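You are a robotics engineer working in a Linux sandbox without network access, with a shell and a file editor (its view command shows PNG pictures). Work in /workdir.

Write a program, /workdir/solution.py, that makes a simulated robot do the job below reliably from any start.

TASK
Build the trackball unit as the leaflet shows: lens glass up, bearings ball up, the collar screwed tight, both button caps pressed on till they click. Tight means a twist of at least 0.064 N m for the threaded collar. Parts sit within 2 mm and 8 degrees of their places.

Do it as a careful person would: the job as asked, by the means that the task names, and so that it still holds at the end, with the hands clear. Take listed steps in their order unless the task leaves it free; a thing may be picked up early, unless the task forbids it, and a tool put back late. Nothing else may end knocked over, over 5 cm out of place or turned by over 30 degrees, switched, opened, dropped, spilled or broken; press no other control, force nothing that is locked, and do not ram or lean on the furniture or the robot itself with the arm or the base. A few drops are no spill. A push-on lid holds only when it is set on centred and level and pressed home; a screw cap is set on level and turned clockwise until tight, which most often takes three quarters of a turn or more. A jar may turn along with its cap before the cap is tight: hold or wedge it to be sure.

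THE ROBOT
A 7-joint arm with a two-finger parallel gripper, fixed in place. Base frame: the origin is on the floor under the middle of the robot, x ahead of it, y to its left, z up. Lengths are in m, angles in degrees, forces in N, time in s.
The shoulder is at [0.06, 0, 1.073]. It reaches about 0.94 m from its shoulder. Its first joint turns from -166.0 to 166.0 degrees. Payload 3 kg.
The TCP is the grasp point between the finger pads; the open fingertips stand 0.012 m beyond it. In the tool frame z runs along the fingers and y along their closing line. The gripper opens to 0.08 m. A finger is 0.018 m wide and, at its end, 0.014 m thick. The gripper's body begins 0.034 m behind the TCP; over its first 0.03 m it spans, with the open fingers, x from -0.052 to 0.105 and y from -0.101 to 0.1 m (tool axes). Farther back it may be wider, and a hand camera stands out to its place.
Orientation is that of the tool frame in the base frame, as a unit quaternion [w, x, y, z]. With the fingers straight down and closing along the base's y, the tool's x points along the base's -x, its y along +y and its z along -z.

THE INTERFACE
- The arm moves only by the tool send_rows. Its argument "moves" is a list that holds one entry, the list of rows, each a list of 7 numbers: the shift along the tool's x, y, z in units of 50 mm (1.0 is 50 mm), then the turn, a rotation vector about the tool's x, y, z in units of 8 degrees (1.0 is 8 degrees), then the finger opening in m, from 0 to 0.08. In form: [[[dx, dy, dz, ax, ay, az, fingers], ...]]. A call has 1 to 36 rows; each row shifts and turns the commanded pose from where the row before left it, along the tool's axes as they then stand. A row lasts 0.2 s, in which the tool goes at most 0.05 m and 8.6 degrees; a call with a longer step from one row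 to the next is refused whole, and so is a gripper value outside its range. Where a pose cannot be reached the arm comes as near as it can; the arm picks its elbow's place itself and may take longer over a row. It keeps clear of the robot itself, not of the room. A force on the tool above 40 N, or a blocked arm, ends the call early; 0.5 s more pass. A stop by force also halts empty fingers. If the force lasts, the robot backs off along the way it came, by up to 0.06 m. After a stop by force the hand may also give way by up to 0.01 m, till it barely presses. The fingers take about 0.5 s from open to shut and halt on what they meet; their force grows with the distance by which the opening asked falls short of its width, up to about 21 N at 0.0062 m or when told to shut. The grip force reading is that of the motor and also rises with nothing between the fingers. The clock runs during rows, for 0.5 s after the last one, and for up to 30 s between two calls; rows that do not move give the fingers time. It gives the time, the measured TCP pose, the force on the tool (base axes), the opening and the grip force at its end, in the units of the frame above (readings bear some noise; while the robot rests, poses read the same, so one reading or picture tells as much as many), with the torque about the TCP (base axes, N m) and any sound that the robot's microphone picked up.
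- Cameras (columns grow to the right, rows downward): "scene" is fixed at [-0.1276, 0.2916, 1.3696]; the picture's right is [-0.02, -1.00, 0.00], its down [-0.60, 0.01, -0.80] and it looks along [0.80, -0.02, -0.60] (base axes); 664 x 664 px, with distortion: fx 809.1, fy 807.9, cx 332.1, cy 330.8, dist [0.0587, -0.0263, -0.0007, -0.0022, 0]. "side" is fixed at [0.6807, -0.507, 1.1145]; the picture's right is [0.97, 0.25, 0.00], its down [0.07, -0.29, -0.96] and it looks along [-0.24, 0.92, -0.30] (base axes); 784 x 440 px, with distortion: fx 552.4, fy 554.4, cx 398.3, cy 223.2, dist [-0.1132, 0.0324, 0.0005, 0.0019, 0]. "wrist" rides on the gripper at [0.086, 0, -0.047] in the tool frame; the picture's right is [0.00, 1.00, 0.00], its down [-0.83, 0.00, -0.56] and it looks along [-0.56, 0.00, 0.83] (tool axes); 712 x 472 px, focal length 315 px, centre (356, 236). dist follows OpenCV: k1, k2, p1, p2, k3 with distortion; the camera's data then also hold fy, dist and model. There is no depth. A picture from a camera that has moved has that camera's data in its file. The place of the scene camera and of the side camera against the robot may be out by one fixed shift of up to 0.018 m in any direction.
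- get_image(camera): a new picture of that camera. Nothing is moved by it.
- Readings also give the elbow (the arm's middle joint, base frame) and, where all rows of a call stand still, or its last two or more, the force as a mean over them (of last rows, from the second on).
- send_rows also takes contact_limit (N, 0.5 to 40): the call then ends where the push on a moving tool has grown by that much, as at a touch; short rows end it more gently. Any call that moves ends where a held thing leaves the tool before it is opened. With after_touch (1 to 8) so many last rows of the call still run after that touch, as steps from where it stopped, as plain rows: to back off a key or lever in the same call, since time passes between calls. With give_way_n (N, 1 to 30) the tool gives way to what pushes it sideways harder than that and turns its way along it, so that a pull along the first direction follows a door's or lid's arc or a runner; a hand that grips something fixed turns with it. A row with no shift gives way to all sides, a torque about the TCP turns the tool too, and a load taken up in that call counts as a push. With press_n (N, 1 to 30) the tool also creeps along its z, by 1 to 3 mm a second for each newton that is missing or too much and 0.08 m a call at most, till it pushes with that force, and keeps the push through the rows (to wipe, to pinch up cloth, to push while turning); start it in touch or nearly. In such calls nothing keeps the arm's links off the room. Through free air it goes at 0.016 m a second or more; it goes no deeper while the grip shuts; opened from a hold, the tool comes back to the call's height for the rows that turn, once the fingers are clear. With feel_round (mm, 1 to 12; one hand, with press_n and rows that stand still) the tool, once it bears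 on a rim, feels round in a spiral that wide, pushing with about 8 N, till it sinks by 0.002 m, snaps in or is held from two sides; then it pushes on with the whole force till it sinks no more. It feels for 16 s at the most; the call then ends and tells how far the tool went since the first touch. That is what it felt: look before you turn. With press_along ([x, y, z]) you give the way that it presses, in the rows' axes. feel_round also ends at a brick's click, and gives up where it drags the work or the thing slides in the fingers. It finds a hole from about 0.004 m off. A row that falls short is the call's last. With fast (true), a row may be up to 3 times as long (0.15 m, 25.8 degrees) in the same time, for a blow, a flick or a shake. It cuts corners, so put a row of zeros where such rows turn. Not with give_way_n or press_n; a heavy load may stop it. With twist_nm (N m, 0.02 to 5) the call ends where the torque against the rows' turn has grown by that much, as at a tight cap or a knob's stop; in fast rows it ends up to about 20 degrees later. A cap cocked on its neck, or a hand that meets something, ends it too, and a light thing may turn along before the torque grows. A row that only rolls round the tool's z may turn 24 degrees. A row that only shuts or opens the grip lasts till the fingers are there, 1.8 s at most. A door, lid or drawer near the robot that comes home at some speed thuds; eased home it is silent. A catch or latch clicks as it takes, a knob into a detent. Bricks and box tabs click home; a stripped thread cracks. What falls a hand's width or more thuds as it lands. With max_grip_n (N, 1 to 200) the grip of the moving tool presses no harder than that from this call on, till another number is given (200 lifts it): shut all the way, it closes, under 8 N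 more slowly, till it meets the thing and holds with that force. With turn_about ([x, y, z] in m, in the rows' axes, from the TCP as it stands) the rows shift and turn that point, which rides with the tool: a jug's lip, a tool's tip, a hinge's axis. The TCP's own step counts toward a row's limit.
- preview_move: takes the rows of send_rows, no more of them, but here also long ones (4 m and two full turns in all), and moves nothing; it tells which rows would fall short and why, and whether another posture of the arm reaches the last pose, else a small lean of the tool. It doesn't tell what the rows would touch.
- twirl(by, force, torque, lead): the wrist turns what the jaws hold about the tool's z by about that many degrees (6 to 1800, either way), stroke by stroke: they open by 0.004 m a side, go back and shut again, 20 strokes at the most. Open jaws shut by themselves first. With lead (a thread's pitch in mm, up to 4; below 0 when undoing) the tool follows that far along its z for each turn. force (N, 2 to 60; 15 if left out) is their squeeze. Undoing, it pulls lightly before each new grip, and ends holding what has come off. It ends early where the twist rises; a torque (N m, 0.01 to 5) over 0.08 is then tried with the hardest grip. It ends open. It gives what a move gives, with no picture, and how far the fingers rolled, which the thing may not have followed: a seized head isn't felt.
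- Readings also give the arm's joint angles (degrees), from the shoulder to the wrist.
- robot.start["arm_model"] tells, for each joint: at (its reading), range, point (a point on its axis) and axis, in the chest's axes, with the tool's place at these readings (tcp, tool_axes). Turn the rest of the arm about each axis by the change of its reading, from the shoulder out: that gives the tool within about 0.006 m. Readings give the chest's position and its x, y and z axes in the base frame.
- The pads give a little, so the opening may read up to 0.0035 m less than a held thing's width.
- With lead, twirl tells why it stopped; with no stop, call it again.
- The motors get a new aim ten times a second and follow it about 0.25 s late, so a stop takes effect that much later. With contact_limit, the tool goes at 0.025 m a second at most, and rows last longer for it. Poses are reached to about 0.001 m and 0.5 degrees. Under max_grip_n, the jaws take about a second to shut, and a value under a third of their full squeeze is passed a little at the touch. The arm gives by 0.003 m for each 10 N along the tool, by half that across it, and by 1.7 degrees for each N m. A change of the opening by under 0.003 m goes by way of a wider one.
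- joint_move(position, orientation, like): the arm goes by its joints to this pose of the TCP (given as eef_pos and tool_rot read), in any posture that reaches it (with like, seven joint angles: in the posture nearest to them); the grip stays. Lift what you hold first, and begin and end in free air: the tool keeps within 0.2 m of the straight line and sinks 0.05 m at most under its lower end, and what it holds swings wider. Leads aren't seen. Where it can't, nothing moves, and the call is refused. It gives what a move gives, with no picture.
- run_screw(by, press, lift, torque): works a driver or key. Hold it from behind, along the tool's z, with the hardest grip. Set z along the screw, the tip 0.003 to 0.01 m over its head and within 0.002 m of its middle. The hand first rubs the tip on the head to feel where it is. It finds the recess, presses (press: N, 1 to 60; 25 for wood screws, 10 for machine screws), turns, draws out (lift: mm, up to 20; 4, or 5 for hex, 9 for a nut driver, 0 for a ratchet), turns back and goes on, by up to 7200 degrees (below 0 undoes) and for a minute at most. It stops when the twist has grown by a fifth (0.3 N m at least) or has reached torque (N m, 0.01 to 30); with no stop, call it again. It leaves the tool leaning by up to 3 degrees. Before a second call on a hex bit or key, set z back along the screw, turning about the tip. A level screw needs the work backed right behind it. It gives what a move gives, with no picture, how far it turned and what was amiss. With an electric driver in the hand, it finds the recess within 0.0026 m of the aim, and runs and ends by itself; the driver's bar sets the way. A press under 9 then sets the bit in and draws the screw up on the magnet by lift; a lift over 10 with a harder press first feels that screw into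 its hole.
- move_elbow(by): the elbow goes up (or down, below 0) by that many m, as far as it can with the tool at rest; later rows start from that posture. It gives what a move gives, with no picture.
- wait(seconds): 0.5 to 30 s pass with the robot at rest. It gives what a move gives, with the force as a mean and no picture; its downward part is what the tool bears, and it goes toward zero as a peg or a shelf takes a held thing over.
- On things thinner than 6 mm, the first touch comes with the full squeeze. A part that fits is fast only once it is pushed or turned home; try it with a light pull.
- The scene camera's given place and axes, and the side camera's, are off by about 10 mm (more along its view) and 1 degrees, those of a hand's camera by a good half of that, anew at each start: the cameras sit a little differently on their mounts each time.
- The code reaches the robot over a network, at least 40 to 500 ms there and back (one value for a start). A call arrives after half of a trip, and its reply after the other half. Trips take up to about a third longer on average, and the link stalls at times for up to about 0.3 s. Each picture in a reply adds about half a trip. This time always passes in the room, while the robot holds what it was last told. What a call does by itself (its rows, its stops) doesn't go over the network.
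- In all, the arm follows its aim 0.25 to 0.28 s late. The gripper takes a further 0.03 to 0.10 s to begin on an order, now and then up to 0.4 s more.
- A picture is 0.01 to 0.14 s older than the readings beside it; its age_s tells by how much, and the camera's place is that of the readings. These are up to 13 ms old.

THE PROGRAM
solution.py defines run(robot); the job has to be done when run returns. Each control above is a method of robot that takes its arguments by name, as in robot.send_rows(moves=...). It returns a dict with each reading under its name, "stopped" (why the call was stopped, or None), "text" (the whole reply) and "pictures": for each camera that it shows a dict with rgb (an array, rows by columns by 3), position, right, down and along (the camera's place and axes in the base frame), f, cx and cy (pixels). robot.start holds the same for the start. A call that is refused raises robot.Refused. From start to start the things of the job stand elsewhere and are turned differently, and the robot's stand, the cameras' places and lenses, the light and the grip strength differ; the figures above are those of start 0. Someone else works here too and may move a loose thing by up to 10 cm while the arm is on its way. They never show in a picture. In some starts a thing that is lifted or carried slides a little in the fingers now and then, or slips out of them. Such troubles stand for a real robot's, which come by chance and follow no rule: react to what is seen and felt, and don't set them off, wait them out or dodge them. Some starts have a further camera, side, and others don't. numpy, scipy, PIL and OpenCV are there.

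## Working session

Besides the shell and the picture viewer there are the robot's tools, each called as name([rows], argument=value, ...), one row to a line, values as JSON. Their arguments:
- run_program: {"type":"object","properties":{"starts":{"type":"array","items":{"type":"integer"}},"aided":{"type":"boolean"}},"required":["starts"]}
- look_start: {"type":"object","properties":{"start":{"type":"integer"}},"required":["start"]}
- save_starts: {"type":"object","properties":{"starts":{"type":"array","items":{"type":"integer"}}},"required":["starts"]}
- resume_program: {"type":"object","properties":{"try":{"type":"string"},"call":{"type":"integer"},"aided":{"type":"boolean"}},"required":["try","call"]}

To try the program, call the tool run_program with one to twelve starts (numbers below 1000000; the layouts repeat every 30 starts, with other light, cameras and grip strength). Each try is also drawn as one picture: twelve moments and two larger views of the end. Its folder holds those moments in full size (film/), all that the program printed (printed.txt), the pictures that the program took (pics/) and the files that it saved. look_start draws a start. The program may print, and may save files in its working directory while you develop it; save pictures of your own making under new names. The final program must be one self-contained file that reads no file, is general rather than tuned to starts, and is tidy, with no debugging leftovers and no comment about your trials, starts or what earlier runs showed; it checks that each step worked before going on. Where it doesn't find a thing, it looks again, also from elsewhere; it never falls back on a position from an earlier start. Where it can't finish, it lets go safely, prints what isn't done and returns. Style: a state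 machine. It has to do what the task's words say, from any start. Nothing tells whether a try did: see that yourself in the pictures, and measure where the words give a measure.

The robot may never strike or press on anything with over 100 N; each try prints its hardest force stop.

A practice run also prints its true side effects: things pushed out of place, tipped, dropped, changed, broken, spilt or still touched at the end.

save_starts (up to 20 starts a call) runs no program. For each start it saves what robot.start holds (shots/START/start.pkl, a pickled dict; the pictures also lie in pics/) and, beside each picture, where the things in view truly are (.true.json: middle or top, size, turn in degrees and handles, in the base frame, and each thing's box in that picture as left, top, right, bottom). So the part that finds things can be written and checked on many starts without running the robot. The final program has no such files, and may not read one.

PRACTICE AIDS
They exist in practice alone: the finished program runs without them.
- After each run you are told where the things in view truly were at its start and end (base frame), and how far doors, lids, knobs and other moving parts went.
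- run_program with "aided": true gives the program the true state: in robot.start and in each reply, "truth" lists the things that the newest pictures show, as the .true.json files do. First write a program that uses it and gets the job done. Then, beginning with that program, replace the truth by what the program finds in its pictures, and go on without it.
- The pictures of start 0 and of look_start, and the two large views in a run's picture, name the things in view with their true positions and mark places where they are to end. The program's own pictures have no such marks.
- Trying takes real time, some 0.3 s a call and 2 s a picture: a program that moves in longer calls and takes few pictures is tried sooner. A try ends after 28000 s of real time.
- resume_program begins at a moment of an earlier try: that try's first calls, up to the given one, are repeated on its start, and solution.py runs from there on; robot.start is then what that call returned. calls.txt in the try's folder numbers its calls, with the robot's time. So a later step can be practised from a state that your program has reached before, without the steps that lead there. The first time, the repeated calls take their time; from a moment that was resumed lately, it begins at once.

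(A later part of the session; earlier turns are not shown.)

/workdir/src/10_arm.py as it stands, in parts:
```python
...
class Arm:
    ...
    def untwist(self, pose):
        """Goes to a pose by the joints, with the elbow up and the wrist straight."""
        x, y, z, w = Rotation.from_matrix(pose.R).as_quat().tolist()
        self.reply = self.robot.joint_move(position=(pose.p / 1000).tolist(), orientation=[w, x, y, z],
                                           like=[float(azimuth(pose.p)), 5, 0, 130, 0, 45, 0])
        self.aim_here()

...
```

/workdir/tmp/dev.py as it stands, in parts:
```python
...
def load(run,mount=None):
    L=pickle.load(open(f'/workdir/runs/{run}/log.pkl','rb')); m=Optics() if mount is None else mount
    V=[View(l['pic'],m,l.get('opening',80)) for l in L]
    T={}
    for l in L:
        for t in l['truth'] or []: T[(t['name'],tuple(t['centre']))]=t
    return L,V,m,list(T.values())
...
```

View /workdir/tmp/v1012.png

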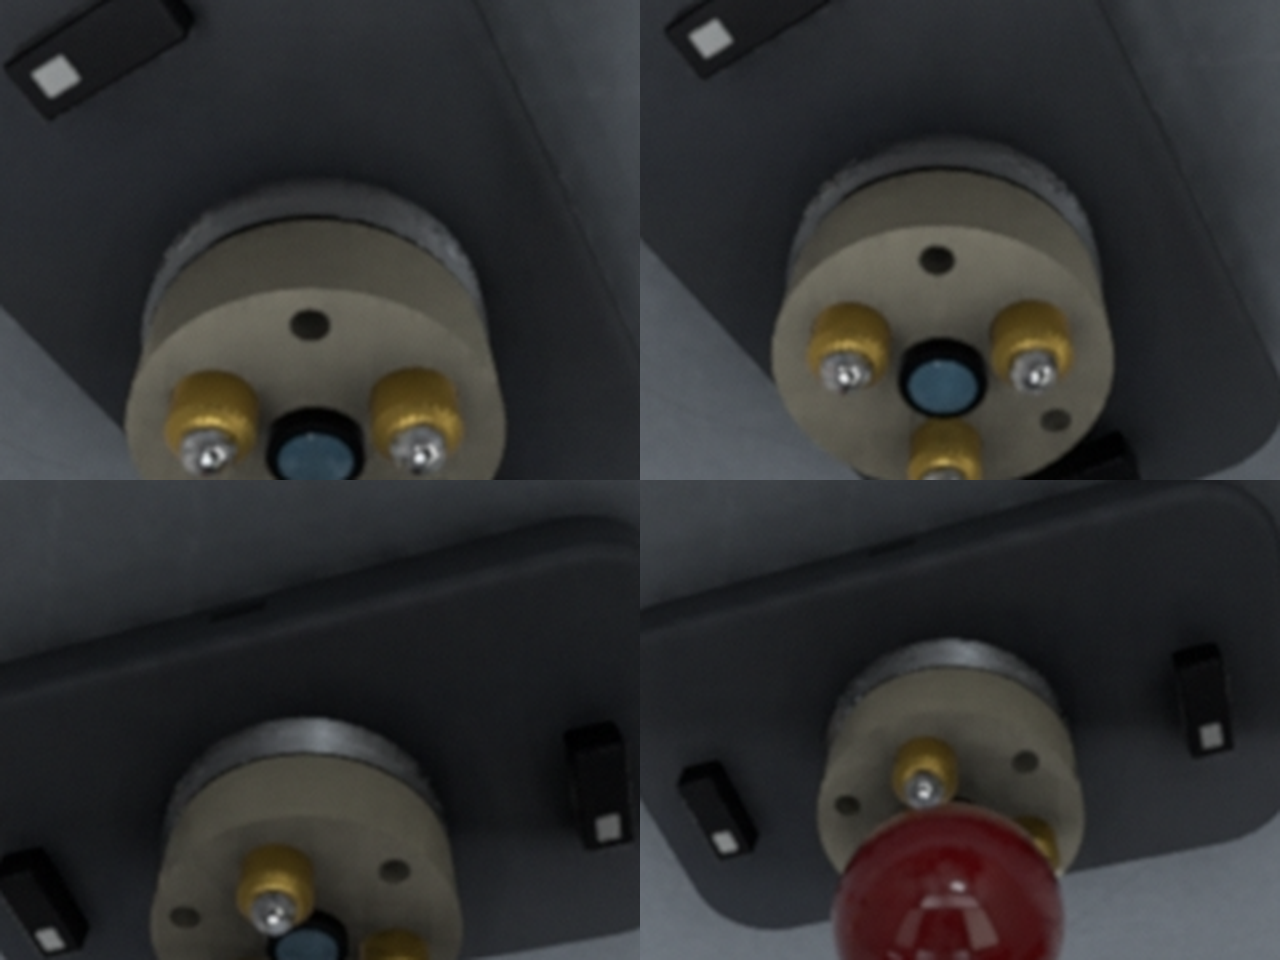

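run_program(starts=[1014,1016,1017,1018,1019,1020,1021,1022,1023,1024,1025,1026])

```text
start 1014: the program ran to its end; ended at 704 s after 354 calls; force stops 0; side effects: none; picture: runs/053_start1014/film.png
truly, at the start (base frame, m): weighted foot middle [0.658, 0.432, 0.757], turned 111.0 degrees; blue sensor board middle [0.438, 0.705, 0.755], turned -30.0 degrees; bearing carrier middle [0.815, 0.374, 0.747], turned -170.0 degrees; lens barrel middle [0.385, 0.451, 0.747], turned -42.0 degrees; ball bearing unit middle [0.274, 0.686, 0.748], turned 116.0 degrees; ball bearing unit middle [0.474, 0.649, 0.752], turned -151.0 degrees; ball bearing unit middle [0.404, 0.514, 0.748], turned -120.0 degrees; red ball middle [0.424, 0.418, 0.757], turned 152.0 degrees; threaded collar middle [0.532, 0.517, 0.766], turned -61.0 degrees; button cap middle [0.689, 0.189, 0.746], turned 108.0 degrees; button cap middle [0.661, 0.259, 0.746], turned 10.0 degrees; small parts tray middle [0.443, 0.656, 0.746], turned -50.0 degrees
truly, at the end (base frame, m): weighted foot middle [0.659, 0.433, 0.757], turned 111.0 degrees; blue sensor board middle [0.659, 0.433, 0.766], turned 112.0 degrees; bearing carrier middle [0.658, 0.433, 0.772], turned 112.0 degrees; lens barrel middle [0.659, 0.432, 0.775], turned -43.0 degrees; ball bearing unit middle [0.66, 0.446, 0.782], turned 118.0 degrees; ball bearing unit middle [0.669, 0.424, 0.782], turned -147.0 degrees; ball bearing unit middle [0.646, 0.428, 0.782], turned -121.0 degrees; red ball middle [0.659, 0.433, 0.802], turned 149.0 degrees; threaded collar middle [0.659, 0.433, 0.782], turned -65.0 degrees; button cap middle [0.676, 0.389, 0.763], turned 111.0 degrees; button cap middle [0.642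, 0.476, 0.763], turned -69.0 degrees; leaflet middle [0.71, 0.681, 0.873], turned -45.0 degrees; small parts tray middle [0.443, 0.656, 0.746], turned -50.0 degrees
insert: stopped in row 1: the held thing left the tool; the commanded pose is now the measured one
The trackball unit is built.

start 1016: the program ran to its end; ended at 1044 s after 451 calls; force stops 0; side effects: none; picture: runs/053_start1016/film.png
truly, at the start (base frame, m): weighted foot middle [0.528, 0.401, 0.757], turned -126.0 degrees; blue sensor board middle [0.387, 0.628, 0.755], turned -25.0 degrees; bearing carrier middle [0.668, 0.362, 0.747], turned 5.0 degrees; lens barrel middle [0.366, 0.742, 0.747], turned 149.0 degrees; ball bearing unit middle [0.239, 0.537, 0.748], turned -87.0 degrees; ball bearing unit middle [0.296, 0.498, 0.748], turned 41.0 degrees; ball bearing unit middle [0.641, 0.453, 0.748], turned 143.0 degrees; red ball middle [0.464, 0.466, 0.757], turned 135.0 degrees; threaded collar middle [0.808, 0.289, 0.766], turned 21.0 degrees; button cap middle [0.409, 0.389, 0.746], turned 137.0 degrees; button cap middle [0.668, 0.256, 0.746], turned -57.0 degrees
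truly, at the end (base frame, m): weighted foot middle [0.528, 0.4, 0.757], turned -126.0 degrees; blue sensor board middle [0.528, 0.4, 0.766], turned -126.0 degrees; bearing carrier middle [0.528, 0.4, 0.772], turned -126.0 degrees; lens barrel middle [0.528, 0.4, 0.775], turned 158.0 degrees; ball bearing unit middle [0.516, 0.395, 0.782], turned -82.0 degrees; ball bearing unit middle [0.529, 0.413, 0.782], turned 44.0 degrees; ball bearing unit middle [0.539, 0.392, 0.782], turned -134.0 degrees; red ball middle [0.528, 0.4, 0.802], turned 173.0 degrees; threaded collar middle [0.528, 0.4, 0.782], turned 13.0 degrees; button cap middle [0.555, 0.438, 0.763], turned -126.0 degrees; button cap middle [0.5, 0.362, 0.763], turned -127.0 degrees; leaflet middle [0.688, 0.597, 0.873], turned -45.0 degrees; small parts tray middle [0.396, 0.58, 0.746], turned -45.0 degrees
pick: the carrier is not where it was
The trackball unit is built.

start 1017: the program ran to its end; ended at 825 s after 404 calls; force stops 0; side effects: none; picture: runs/053_start1017/film.png
truly, at the start (base frame, m): weighted foot middle [0.332, 0.517, 0.757], turned -50.0 degrees; blue sensor board middle [0.211, 0.734, 0.755], turned -25.0 degrees; bearing carrier middle [0.649, 0.495, 0.747], turned 145.0 degrees; lens barrel middle [0.398, 0.43, 0.747], turned -78.0 degrees; ball bearing unit middle [0.158, 0.785, 0.748], turned -177.0 degrees; ball bearing unit middle [0.263, 0.486, 0.748], turned 65.0 degrees; ball bearing unit middle [0.128, 0.556, 0.748], turned 20.0 degrees; red ball middle [0.183, 0.545, 0.757], turned -165.0 degrees; threaded collar middle [0.495, 0.445, 0.766], turned -134.0 degrees; button cap middle [0.445, 0.359, 0.746], turned -132.0 degrees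; button cap middle [0.536, 0.332, 0.746], turned -29.0 degrees
truly, at the end (base frame, m): weighted foot middle [0.332, 0.517, 0.757], turned -50.0 degrees; blue sensor board middle [0.332, 0.517, 0.766], turned -51.0 degrees; bearing carrier middle [0.331, 0.517, 0.772], turned -51.0 degrees; lens barrel middle [0.331, 0.517, 0.775], turned -24.0 degrees; ball bearing unit middle [0.319, 0.521, 0.782], turned -175.0 degrees; ball bearing unit middle [0.333, 0.503, 0.782], turned 2.0 degrees; ball bearing unit middle [0.341, 0.525, 0.782], turned 21.0 degrees; red ball middle [0.331, 0.517, 0.802], turned -164.0 degrees; threaded collar middle [0.332, 0.517, 0.782], turned -136.0 degrees; button cap middle [0.302, 0.553, 0.763], turned -51.0 degrees; button cap middle [0.362, 0.481, 0.763], turned -50.0 degrees; leaflet middle [0.48, 0.698, 0.873], turned -44.0 degrees; small parts tray middle [0.219, 0.686, 0.746], turned -45.0 degrees
insert: stopped in row 9: the held thing left the tool; the commanded pose is now the measured one
The trackball unit is built.

start 1018: the program ran to its end; ended at 685 s after 371 calls; force stops 0; side effects: none; picture: runs/053_start1018/film.png
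truly, at the start (base frame, m): weighted foot middle [0.656, 0.488, 0.757], turned 105.0 degrees; blue sensor board middle [0.462, 0.639, 0.755], turned -23.0 degrees; bearing carrier middle [0.694, 0.226, 0.747], turned 123.0 degrees; lens barrel middle [0.58, 0.383, 0.747], turned 169.0 degrees; ball bearing unit middle [0.618, 0.341, 0.748], turned -86.0 degrees; ball bearing unit middle [0.565, 0.422, 0.748], turned -164.0 degrees; ball bearing unit middle [0.647, 0.356, 0.748], turned -121.0 degrees; red ball middle [0.41, 0.429, 0.757], turned 40.0 degrees; threaded collar middle [0.54, 0.313, 0.766], turned -130.0 degrees; button cap middle [0.762, 0.279, 0.746], turned 103.0 degrees; button cap middle [0.804, 0.115, 0.746], turned -166.0 degrees; small parts tray middle [0.472, 0.591, 0.746], turned -43.0 degrees
truly, at the end (base frame, m): weighted foot middle [0.646, 0.483, 0.757], turned 117.0 degrees; blue sensor board middle [0.646, 0.483, 0.766], turned 118.0 degrees; bearing carrier middle [0.646, 0.483, 0.772], turned 118.0 degrees; lens barrel middle [0.646, 0.483, 0.775], turned 180.0 degrees; ball bearing unit middle [0.647, 0.496, 0.782], turned -57.0 degrees; ball bearing unit middle [0.634, 0.476, 0.782], turned -165.0 degrees; ball bearing unit middle [0.657, 0.476, 0.782], turned -132.0 degrees; red ball middle [0.646, 0.483, 0.802], turned 43.0 degrees; threaded collar middle [0.646, 0.483, 0.782], turned -127.0 degrees; button cap middle [0.668, 0.441, 0.763], turned 117.0 degrees; button cap middle [0.625, 0.525, 0.763], turned 117.0 degrees; leaflet middle [0.78, 0.611, 0.873], turned -45.0 degrees; small parts tray middle [0.472, 0.591, 0.746], turned -43.0 degrees
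insert: stopped in row 10: the held thing left the tool; the commanded pose is now the measured one
insert: stopped in row 9: the held thing left the tool; the commanded pose is now the measured one
The trackball unit is built.

start 1019: the program ran to its end; ended at 813 s after 390 calls; force stops 0; side effects: none; picture: runs/053_start1019/film.png
truly, at the start (base frame, m): weighted foot middle [0.428, 0.433, 0.757], turned 137.0 degrees; blue sensor board middle [0.374, 0.702, 0.755], turned -28.0 degrees; bearing carrier middle [0.628, 0.27, 0.747], turned -40.0 degrees; lens barrel middle [0.51, 0.558, 0.747], turned -97.0 degrees; ball bearing unit middle [0.498, 0.496, 0.748], turned 12.0 degrees; ball bearing unit middle [0.477, 0.539, 0.748], turned 147.0 degrees; ball bearing unit middle [0.397, 0.653, 0.752], turned 90.0 degrees; red ball middle [0.434, 0.769, 0.757], turned -148.0 degrees; threaded collar middle [0.597, 0.392, 0.766], turned -117.0 degrees; button cap middle [0.681, 0.335, 0.746], turned -94.0 degrees; button cap middle [0.761, 0.264, 0.746], turned 30.0 degrees; small parts tray middle [0.38, 0.654, 0.746], turned -48.0 degrees
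truly, at the end (base frame, m): weighted foot middle [0.427, 0.434, 0.757], turned 137.0 degrees; blue sensor board middle [0.427, 0.434, 0.766], turned 137.0 degrees; bearing carrier middle [0.427, 0.434, 0.772], turned 136.0 degrees; lens barrel middle [0.427, 0.434, 0.775], turned -99.0 degrees; ball bearing unit middle [0.418, 0.425, 0.782], turned -11.0 degrees; ball bearing unit middle [0.44, 0.431, 0.782], turned 128.0 degrees; ball bearing unit middle [0.423, 0.447, 0.782], turned 91.0 degrees; red ball middle [0.427, 0.434, 0.802], turned 107.0 degrees; threaded collar middle [0.427, 0.434, 0.782], turned -121.0 degrees; button cap middle [0.461, 0.402, 0.763], turned -43.0 degrees; button cap middle [0.392, 0.466, 0.763], turned -43.0 degrees; small parts tray middle [0.38, 0.654, 0.746], turned -48.0 degrees; leaflet middle [0.692, 0.675, 0.873], turned -44.0 degrees
insert: stopped in row 16: the held thing left the tool; the commanded pose is now the measured one
insert: the carrier is askew in the fingers
put_aside: stopped in row 13: the held thing left the tool; the commanded pose is now the measured one
The trackball unit is built.

start 1020: the program ran to its end; ended at 593 s after 340 calls; force stops 0; side effects: none; picture: runs/053_start1020/film.png
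truly, at the start (base frame, m): weighted foot middle [0.545, 0.311, 0.757], turned -52.0 degrees; blue sensor board middle [0.435, 0.516, 0.755], turned -22.0 degrees; bearing carrier middle [0.651, 0.224, 0.747], turned 173.0 degrees; lens barrel middle [0.408, 0.433, 0.751], turned 70.0 degrees; ball bearing unit middle [0.397, 0.292, 0.748], turned -163.0 degrees; ball bearing unit middle [0.549, 0.204, 0.748], turned 12.0 degrees; ball bearing unit middle [0.42, 0.27, 0.748], turned 105.0 degrees; red ball middle [0.364, 0.368, 0.757], turned 116.0 degrees; threaded collar middle [0.718, 0.269, 0.766], turned 57.0 degrees; button cap middle [0.759, 0.098, 0.746], turned -60.0 degrees; button cap middle [0.641, 0.374, 0.746], turned 42.0 degrees
truly, at the end (base frame, m): weighted foot middle [0.545, 0.311, 0.757], turned -52.0 degrees; blue sensor board middle [0.545, 0.311, 0.766], turned -52.0 degrees; bearing carrier middle [0.545, 0.311, 0.772], turned -52.0 degrees; lens barrel middle [0.545, 0.311, 0.775], turned 67.0 degrees; ball bearing unit middle [0.546, 0.298, 0.782], turned -164.0 degrees; ball bearing unit middle [0.555, 0.319, 0.782], turned 9.0 degrees; ball bearing unit middle [0.532, 0.316, 0.782], turned 104.0 degrees; red ball middle [0.545, 0.311, 0.802], turned 113.0 degrees; threaded collar middle [0.545, 0.311, 0.782], turned 55.0 degrees; button cap middle [0.516, 0.348, 0.763], turned -52.0 degrees; button cap middle [0.574, 0.274, 0.763], turned -52.0 degrees; small parts tray middle [0.446, 0.468, 0.746], turned -42.0 degrees; leaflet middle [0.734, 0.487, 0.873], turned -50.0 degrees
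The trackball unit is built.

start 1021: the program ran to its end; ended at 937 s after 452 calls; force stops 0; side effects: none; picture: runs/053_start1021/film.png
truly, at the start (base frame, m): weighted foot middle [0.627, 0.56, 0.757], turned 61.0 degrees; blue sensor board middle [0.403, 0.687, 0.755], turned -2.0 degrees; bearing carrier middle [0.575, 0.409, 0.747], turned -53.0 degrees; lens barrel middle [0.476, 0.734, 0.746], turned -33.0 degrees; ball bearing unit middle [0.518, 0.501, 0.748], turned 59.0 degrees; ball bearing unit middle [0.554, 0.461, 0.748], turned 5.0 degrees; ball bearing unit middle [0.447, 0.627, 0.752], turned -34.0 degrees; red ball middle [0.67, 0.337, 0.757], turned 104.0 degrees; threaded collar middle [0.782, 0.444, 0.766], turned -171.0 degrees; button cap middle [0.741, 0.299, 0.746], turned 70.0 degrees; button cap middle [0.656, 0.42, 0.746], turned 165.0 degrees; small parts tray middle [0.429, 0.646, 0.746], turned -22.0 degrees
truly, at the end (base frame, m): weighted foot middle [0.583, 0.532, 0.757], turned 79.0 degrees; blue sensor board middle [0.583, 0.532, 0.766], turned 79.0 degrees; bearing carrier middle [0.583, 0.532, 0.772], turned 79.0 degrees; lens barrel middle [0.583, 0.532, 0.775], turned -39.0 degrees; ball bearing unit middle [0.57, 0.534, 0.782], turned 80.0 degrees; ball bearing unit middle [0.587, 0.519, 0.782], turned 31.0 degrees; ball bearing unit middle [0.592, 0.542, 0.782], turned -35.0 degrees; red ball middle [0.583, 0.532, 0.802], turned 102.0 degrees; threaded collar middle [0.583, 0.532, 0.782], turned 148.0 degrees; button cap middle [0.574, 0.486, 0.763], turned 78.0 degrees; button cap middle [0.593, 0.578, 0.763], turned 78.0 degrees; small parts tray middle [0.429, 0.646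, 0.746], turned -22.0 degrees; leaflet middle [0.78, 0.681, 0.873], turned -45.0 degrees
The trackball unit is built.

start 1022: the program ran to its end; ended at 702 s after 398 calls; force stops 0; side effects: none; picture: runs/053_start1022/film.png
truly, at the start (base frame, m): weighted foot middle [0.482, 0.445, 0.757], turned -70.0 degrees; blue sensor board middle [0.321, 0.699, 0.755], turned -23.0 degrees; bearing carrier middle [0.664, 0.422, 0.747], turned -20.0 degrees; lens barrel middle [0.357, 0.429, 0.747], turned 179.0 degrees; ball bearing unit middle [0.423, 0.714, 0.748], turned 59.0 degrees; ball bearing unit middle [0.536, 0.518, 0.748], turned -9.0 degrees; ball bearing unit middle [0.402, 0.338, 0.748], turned 32.0 degrees; red ball middle [0.585, 0.501, 0.757], turned -177.0 degrees; threaded collar middle [0.286, 0.508, 0.766], turned -147.0 degrees; button cap middle [0.659, 0.28, 0.746], turned 49.0 degrees; button cap middle [0.528, 0.574, 0.746], turned -68.0 degrees; small parts tray middle [0.331, 0.651, 0.746], turned -43.0 degrees; leaflet middle [0.639, 0.681, 0.873], turned -45.0 degrees
truly, at the end (base frame, m): weighted foot middle [0.482, 0.443, 0.757], turned -70.0 degrees; blue sensor board middle [0.482, 0.443, 0.766], turned -70.0 degrees; bearing carrier middle [0.482, 0.443, 0.772], turned -70.0 degrees; lens barrel middle [0.482, 0.443, 0.775], turned -146.0 degrees; ball bearing unit middle [0.48, 0.43, 0.782], turned 76.0 degrees; ball bearing unit middle [0.495, 0.448, 0.782], turned -12.0 degrees; ball bearing unit middle [0.472, 0.452, 0.782], turned 33.0 degrees; red ball middle [0.482, 0.443, 0.802], turned -177.0 degrees; threaded collar middle [0.482, 0.443, 0.782], turned -146.0 degrees; button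 cap middle [0.466, 0.487, 0.763], turned 110.0 degrees; button cap middle [0.498, 0.399, 0.763], turned -70.0 degrees; leaflet middle [0.639, 0.681, 0.873], turned -45.0 degrees; small parts tray middle [0.331, 0.651, 0.746], turned -43.0 degrees
The trackball unit is built.

start 1023: the program ran to its end; ended at 560 s after 319 calls; force stops 0; side effects: none; picture: runs/053_start1023/film.png
truly, at the start (base frame, m): weighted foot middle [0.472, 0.493, 0.757], turned -137.0 degrees; blue sensor board middle [0.342, 0.649, 0.755], turned -22.0 degrees; bearing carrier middle [0.35, 0.422, 0.747], turned 1.0 degrees; lens barrel middle [0.288, 0.478, 0.747], turned -50.0 degrees; ball bearing unit middle [0.557, 0.281, 0.748], turned -119.0 degrees; ball bearing unit middle [0.611, 0.307, 0.748], turned -101.0 degrees; ball bearing unit middle [0.556, 0.481, 0.748], turned -66.0 degrees; red ball middle [0.364, 0.53, 0.761], turned 112.0 degrees; threaded collar middle [0.516, 0.365, 0.766], turned -101.0 degrees; button cap middle [0.606, 0.438, 0.746], turned 41.0 degrees; button cap middle [0.778, 0.289, 0.746], turned -16.0 degrees
truly, at the end (base frame, m): weighted foot middle [0.472, 0.493, 0.757], turned -137.0 degrees; blue sensor board middle [0.472, 0.493, 0.766], turned -137.0 degrees; bearing carrier middle [0.471, 0.493, 0.772], turned -136.0 degrees; lens barrel middle [0.471, 0.493, 0.775], turned -48.0 degrees; ball bearing unit middle [0.475, 0.506, 0.782], turned -157.0 degrees; ball bearing unit middle [0.458, 0.49, 0.782], turned -98.0 degrees; ball bearing unit middle [0.48, 0.483, 0.782], turned 28.0 degrees; red ball middle [0.471, 0.493, 0.802], turned 115.0 degrees; threaded collar middle [0.472, 0.493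, 0.782], turned -98.0 degrees; button cap middle [0.506, 0.525, 0.763], turned -137.0 degrees; button cap middle [0.438, 0.461, 0.763], turned 43.0 degrees; leaflet middle [0.686, 0.585, 0.873], turned -47.0 degrees; small parts tray middle [0.354, 0.601, 0.746], turned -42.0 degrees
The trackball unit is built.

start 1024: the program ran to its end; ended at 706 s after 383 calls; force stops 0; side effects: none; picture: runs/053_start1024/film.png
truly, at the start (base frame, m): weighted foot middle [0.522, 0.343, 0.757], turned 67.0 degrees; blue sensor board middle [0.414, 0.6, 0.755], turned -27.0 degrees; bearing carrier middle [0.528, 0.155, 0.747], turned 23.0 degrees; lens barrel middle [0.456, 0.481, 0.751], turned 45.0 degrees; ball bearing unit middle [0.33, 0.349, 0.748], turned -48.0 degrees; ball bearing unit middle [0.272, 0.626, 0.748], turned -118.0 degrees; ball bearing unit middle [0.365, 0.389, 0.748], turned 79.0 degrees; red ball middle [0.311, 0.694, 0.757], turned -50.0 degrees; threaded collar middle [0.61, 0.26, 0.766], turned 179.0 degrees; button cap middle [0.59, 0.108, 0.746], turned -108.0 degrees; button cap middle [0.809, 0.167, 0.746], turned -164.0 degrees
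truly, at the end (base frame, m): weighted foot middle [0.522, 0.342, 0.757], turned 67.0 degrees; blue sensor board middle [0.521, 0.342, 0.766], turned 67.0 degrees; bearing carrier middle [0.521, 0.343, 0.772], turned 67.0 degrees; lens barrel middle [0.522, 0.343, 0.775], turned 129.0 degrees; ball bearing unit middle [0.523, 0.329, 0.782], turned -52.0 degrees; ball bearing unit middle [0.532, 0.351, 0.782], turned -121.0 degrees; ball bearing unit middle [0.509, 0.348, 0.782], turned 79.0 degrees; red ball middle [0.521, 0.342, 0.801], turned -51.0 degrees; threaded collar middle [0.522, 0.342, 0.782], turned -165.0 degrees; button cap middle [0.503, 0.299, 0.763], turned -113.0 degrees; button cap middle [0.54, 0.386, 0.763], turned -112.0 degrees; small parts tray middle [0.421, 0.551, 0.746], turned -47.0 degrees; leaflet middle [0.674, 0.575, 0.873], turned -45.0 degrees
pick: the orange cap is not where it was
insert: stopped in row 18: the held thing left the tool; the commanded pose is now the measured one
The trackball unit is built.

start 1025: the program ran to its end; ended at 624 s after 348 calls; force stops 0; side effects: none; picture: runs/053_start1025/film.png
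truly, at the start (base frame, m): weighted foot middle [0.39, 0.586, 0.757], turned 165.0 degrees; blue sensor board middle [0.093, 0.543, 0.755], turned 28.0 degrees; bearing carrier middle [0.705, 0.452, 0.747], turned 84.0 degrees; lens barrel middle [0.126, 0.742, 0.747], turned 97.0 degrees; ball bearing unit middle [0.34, 0.496, 0.748], turned -30.0 degrees; ball bearing unit middle [0.413, 0.494, 0.748], turned 138.0 degrees; ball bearing unit middle [0.268, 0.645, 0.748], turned -168.0 degrees; red ball middle [0.544, 0.579, 0.757], turned -20.0 degrees; threaded collar middle [0.547, 0.423, 0.766], turned -78.0 degrees; button cap middle [0.32, 0.404, 0.746], turned -73.0 degrees; button cap middle [0.499, 0.513, 0.746], turned 16.0 degrees; small parts tray middle [0.137, 0.521, 0.746], turned 8.0 degrees; leaflet middle [0.37, 0.784, 0.873], turned 0.0 degrees
truly, at the end (base frame, m): weighted foot middle [0.39, 0.585, 0.757], turned 164.0 degrees; blue sensor board middle [0.39, 0.585, 0.766], turned 164.0 degrees; bearing carrier middle [0.39, 0.585, 0.772], turned 164.0 degrees; ball bearing unit middle [0.403, 0.588, 0.782], turned -26.0 degrees; ball bearing unit middle [0.386, 0.572, 0.782], turned 143.0 degrees; ball bearing unit middle [0.381, 0.594, 0.782], turned 66.0 degrees; red ball middle [0.39, 0.585, 0.802], turned -21.0 degrees; threaded collar middle [0.39, 0.585, 0.782], turned -78.0 degrees; button cap middle [0.435, 0.573, 0.763], turned -17.0 degrees; button cap middle [0.345, 0.598, 0.763], turned -15.0 degrees; leaflet middle [0.37, 0.784, 0.873], turned 0.0 degrees; small parts tray middle [0.137, 0.521, 0.746], turned 8.0 degrees
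The trackball unit is built.

start 1026: the program ran to its end; ended at 710 s after 364 calls; force stops 0; side effects: none; picture: runs/053_start1026/film.png
truly, at the start (base frame, m): weighted foot middle [0.55, 0.383, 0.757], turned 92.0 degrees; blue sensor board middle [0.317, 0.699, 0.755], turned -25.0 degrees; bearing carrier middle [0.3, 0.455, 0.747], turned 135.0 degrees; lens barrel middle [0.398, 0.738, 0.747], turned -162.0 degrees; ball bearing unit middle [0.279, 0.582, 0.748], turned 40.0 degrees; ball bearing unit middle [0.512, 0.619, 0.748], turned 158.0 degrees; ball bearing unit middle [0.296, 0.785, 0.748], turned 148.0 degrees; red ball middle [0.246, 0.663, 0.761], turned -69.0 degrees; threaded collar middle [0.421, 0.442, 0.766], turned 5.0 degrees; button cap middle [0.709, 0.299, 0.746], turned -44.0 degrees; button cap middle [0.628, 0.187, 0.746], turned -140.0 degrees
truly, at the end (base frame, m): weighted foot middle [0.549, 0.383, 0.757], turned 92.0 degrees; blue sensor board middle [0.55, 0.383, 0.766], turned 91.0 degrees; bearing carrier middle [0.549, 0.383, 0.772], turned 91.0 degrees; lens barrel middle [0.55, 0.383, 0.775], turned 156.0 degrees; ball bearing unit middle [0.556, 0.371, 0.782], turned 27.0 degrees; ball bearing unit middle [0.536, 0.383, 0.782], turned 120.0 degrees; ball bearing unit middle [0.556, 0.394, 0.782], turned 164.0 degrees; red ball middle [0.549, 0.383, 0.802], turned -66.0 degrees; threaded collar middle [0.549, 0.383, 0.782], turned 6.0 degrees; button cap middle [0.551, 0.336, 0.763], turned -88.0 degrees; button cap middle [0.548, 0.43, 0.763], turned -88.0 degrees; leaflet middle [0.639, 0.681, 0.873], turned -45.0 degrees; small parts tray middle [0.325, 0.651, 0.746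], turned -45.0 degrees
The trackball unit is built.
```

```bash
cd /workdir; ls runs/053_start1025/pics | head -4; cat runs/053_start1025/pics/003_wrist.json | head -c 700; echo; cat runs/053_start1025/printed.txt | head -c 600; echo; tail -3 runs/053_start1025/calls.txt; cat > tmp/sheet.py <<'E'
"""sheet.py OUT RUNDIR:x,y ...: for each try, the wrist picture that shows the most brass over the foot"""
import sys,glob,json,numpy as np,cv2
tiles=[]
for arg in sys.argv[2:]:
    d,xy=arg.split(':'); d=glob.glob(f'/workdir/runs/*_start{d}')[-1]
    P=np.array([*map(float,xy.split(',')),0.782]); best=(-1,None,'')
    for f in sorted(glob.glob(d+'/pics/*_wrist.png')):
        c=json.load(open(f[:-4]+'.json')); A=np.array([c['right'],c['down'],c['along']]); l=A@(P-np.array(c['position']))
        if not 0.05<l[2]<0.22: continue
        u,v=l[:2]/l[2]*c['f']+[c['cx'],c['cy']]; r=0.032/l[2]*c['f']
        im=cv2.imread(f); M=np.array([[160/r,0,160-u*160/r],[0,160/r,160-v*160/r]])
        t=cv2.warpAffine(im,M,(320,320),flags=cv2.INTER_CUBIC); h,s,val=cv2.split(cv2.cvtColor(t,cv2.COLOR_BGR2HSV))
        gold=(h>14)&(h<32)&(s>140)&(val>40); glass=(h>90)&(h<112)&(s>70)&(val>50)
        n,lab,st,_=cv2.connectedComponentsWithStats(cv2.morphologyEx(gold.astype('uint8'),cv2.MORPH_OPEN,np.ones((5,5),'uint8')))
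        a=sorted(st[1:,4])[::-1]+[0]*3
        sc=a[2]+min(glass[110:210,110:210].sum(),600)*(a[2]>200)
        if sc>best[0]: best=(sc,t,f[-13:-10])
    t=best[1].copy(); cv2.putText(t,d[-4:]+' #'+best[2],(4,18),0,0.6,(255,255,255),2); tiles.append(t)
while len(tiles)%4: tiles.append(np.zeros_like(tiles[0]))
cv2.imwrite(sys.argv[1],np.vstack([np.hstack(tiles[i:i+4]) for i in range(0,len(tiles),4)]))
E
python3 tmp/sheet.py tmp/sheet1.png 1012:.429,.411 1013:.439,.431 1015:.56,.382 1014:.659,.433 1016:.528,.4 1017:.332,.517 1018:.646,.483 1019:.427,.434 1020:.545,.311 1021:.583,.532 1022:.482,.443 1023:.472,.493 1024:.522,.342 1025:.39,.585 1026:.549,.383
```

```text
000_scene.json
000_scene.png
000_side.json
000_side.png
{"position": [0.4004, 0.2456, 1.0366], "right": [-0.5881, 0.8088, -0.0007], "down": [0.6181, 0.45, 0.6447], "along": [0.5217, 0.3787, -0.7644], "f": 315.4, "cx": 356.0, "cy": 236.0, "age_s": 0.049}
The trackball unit is built.

346 619.3 s send_rows
347 619.4 s get_image
348 623.5 s send_rows
```

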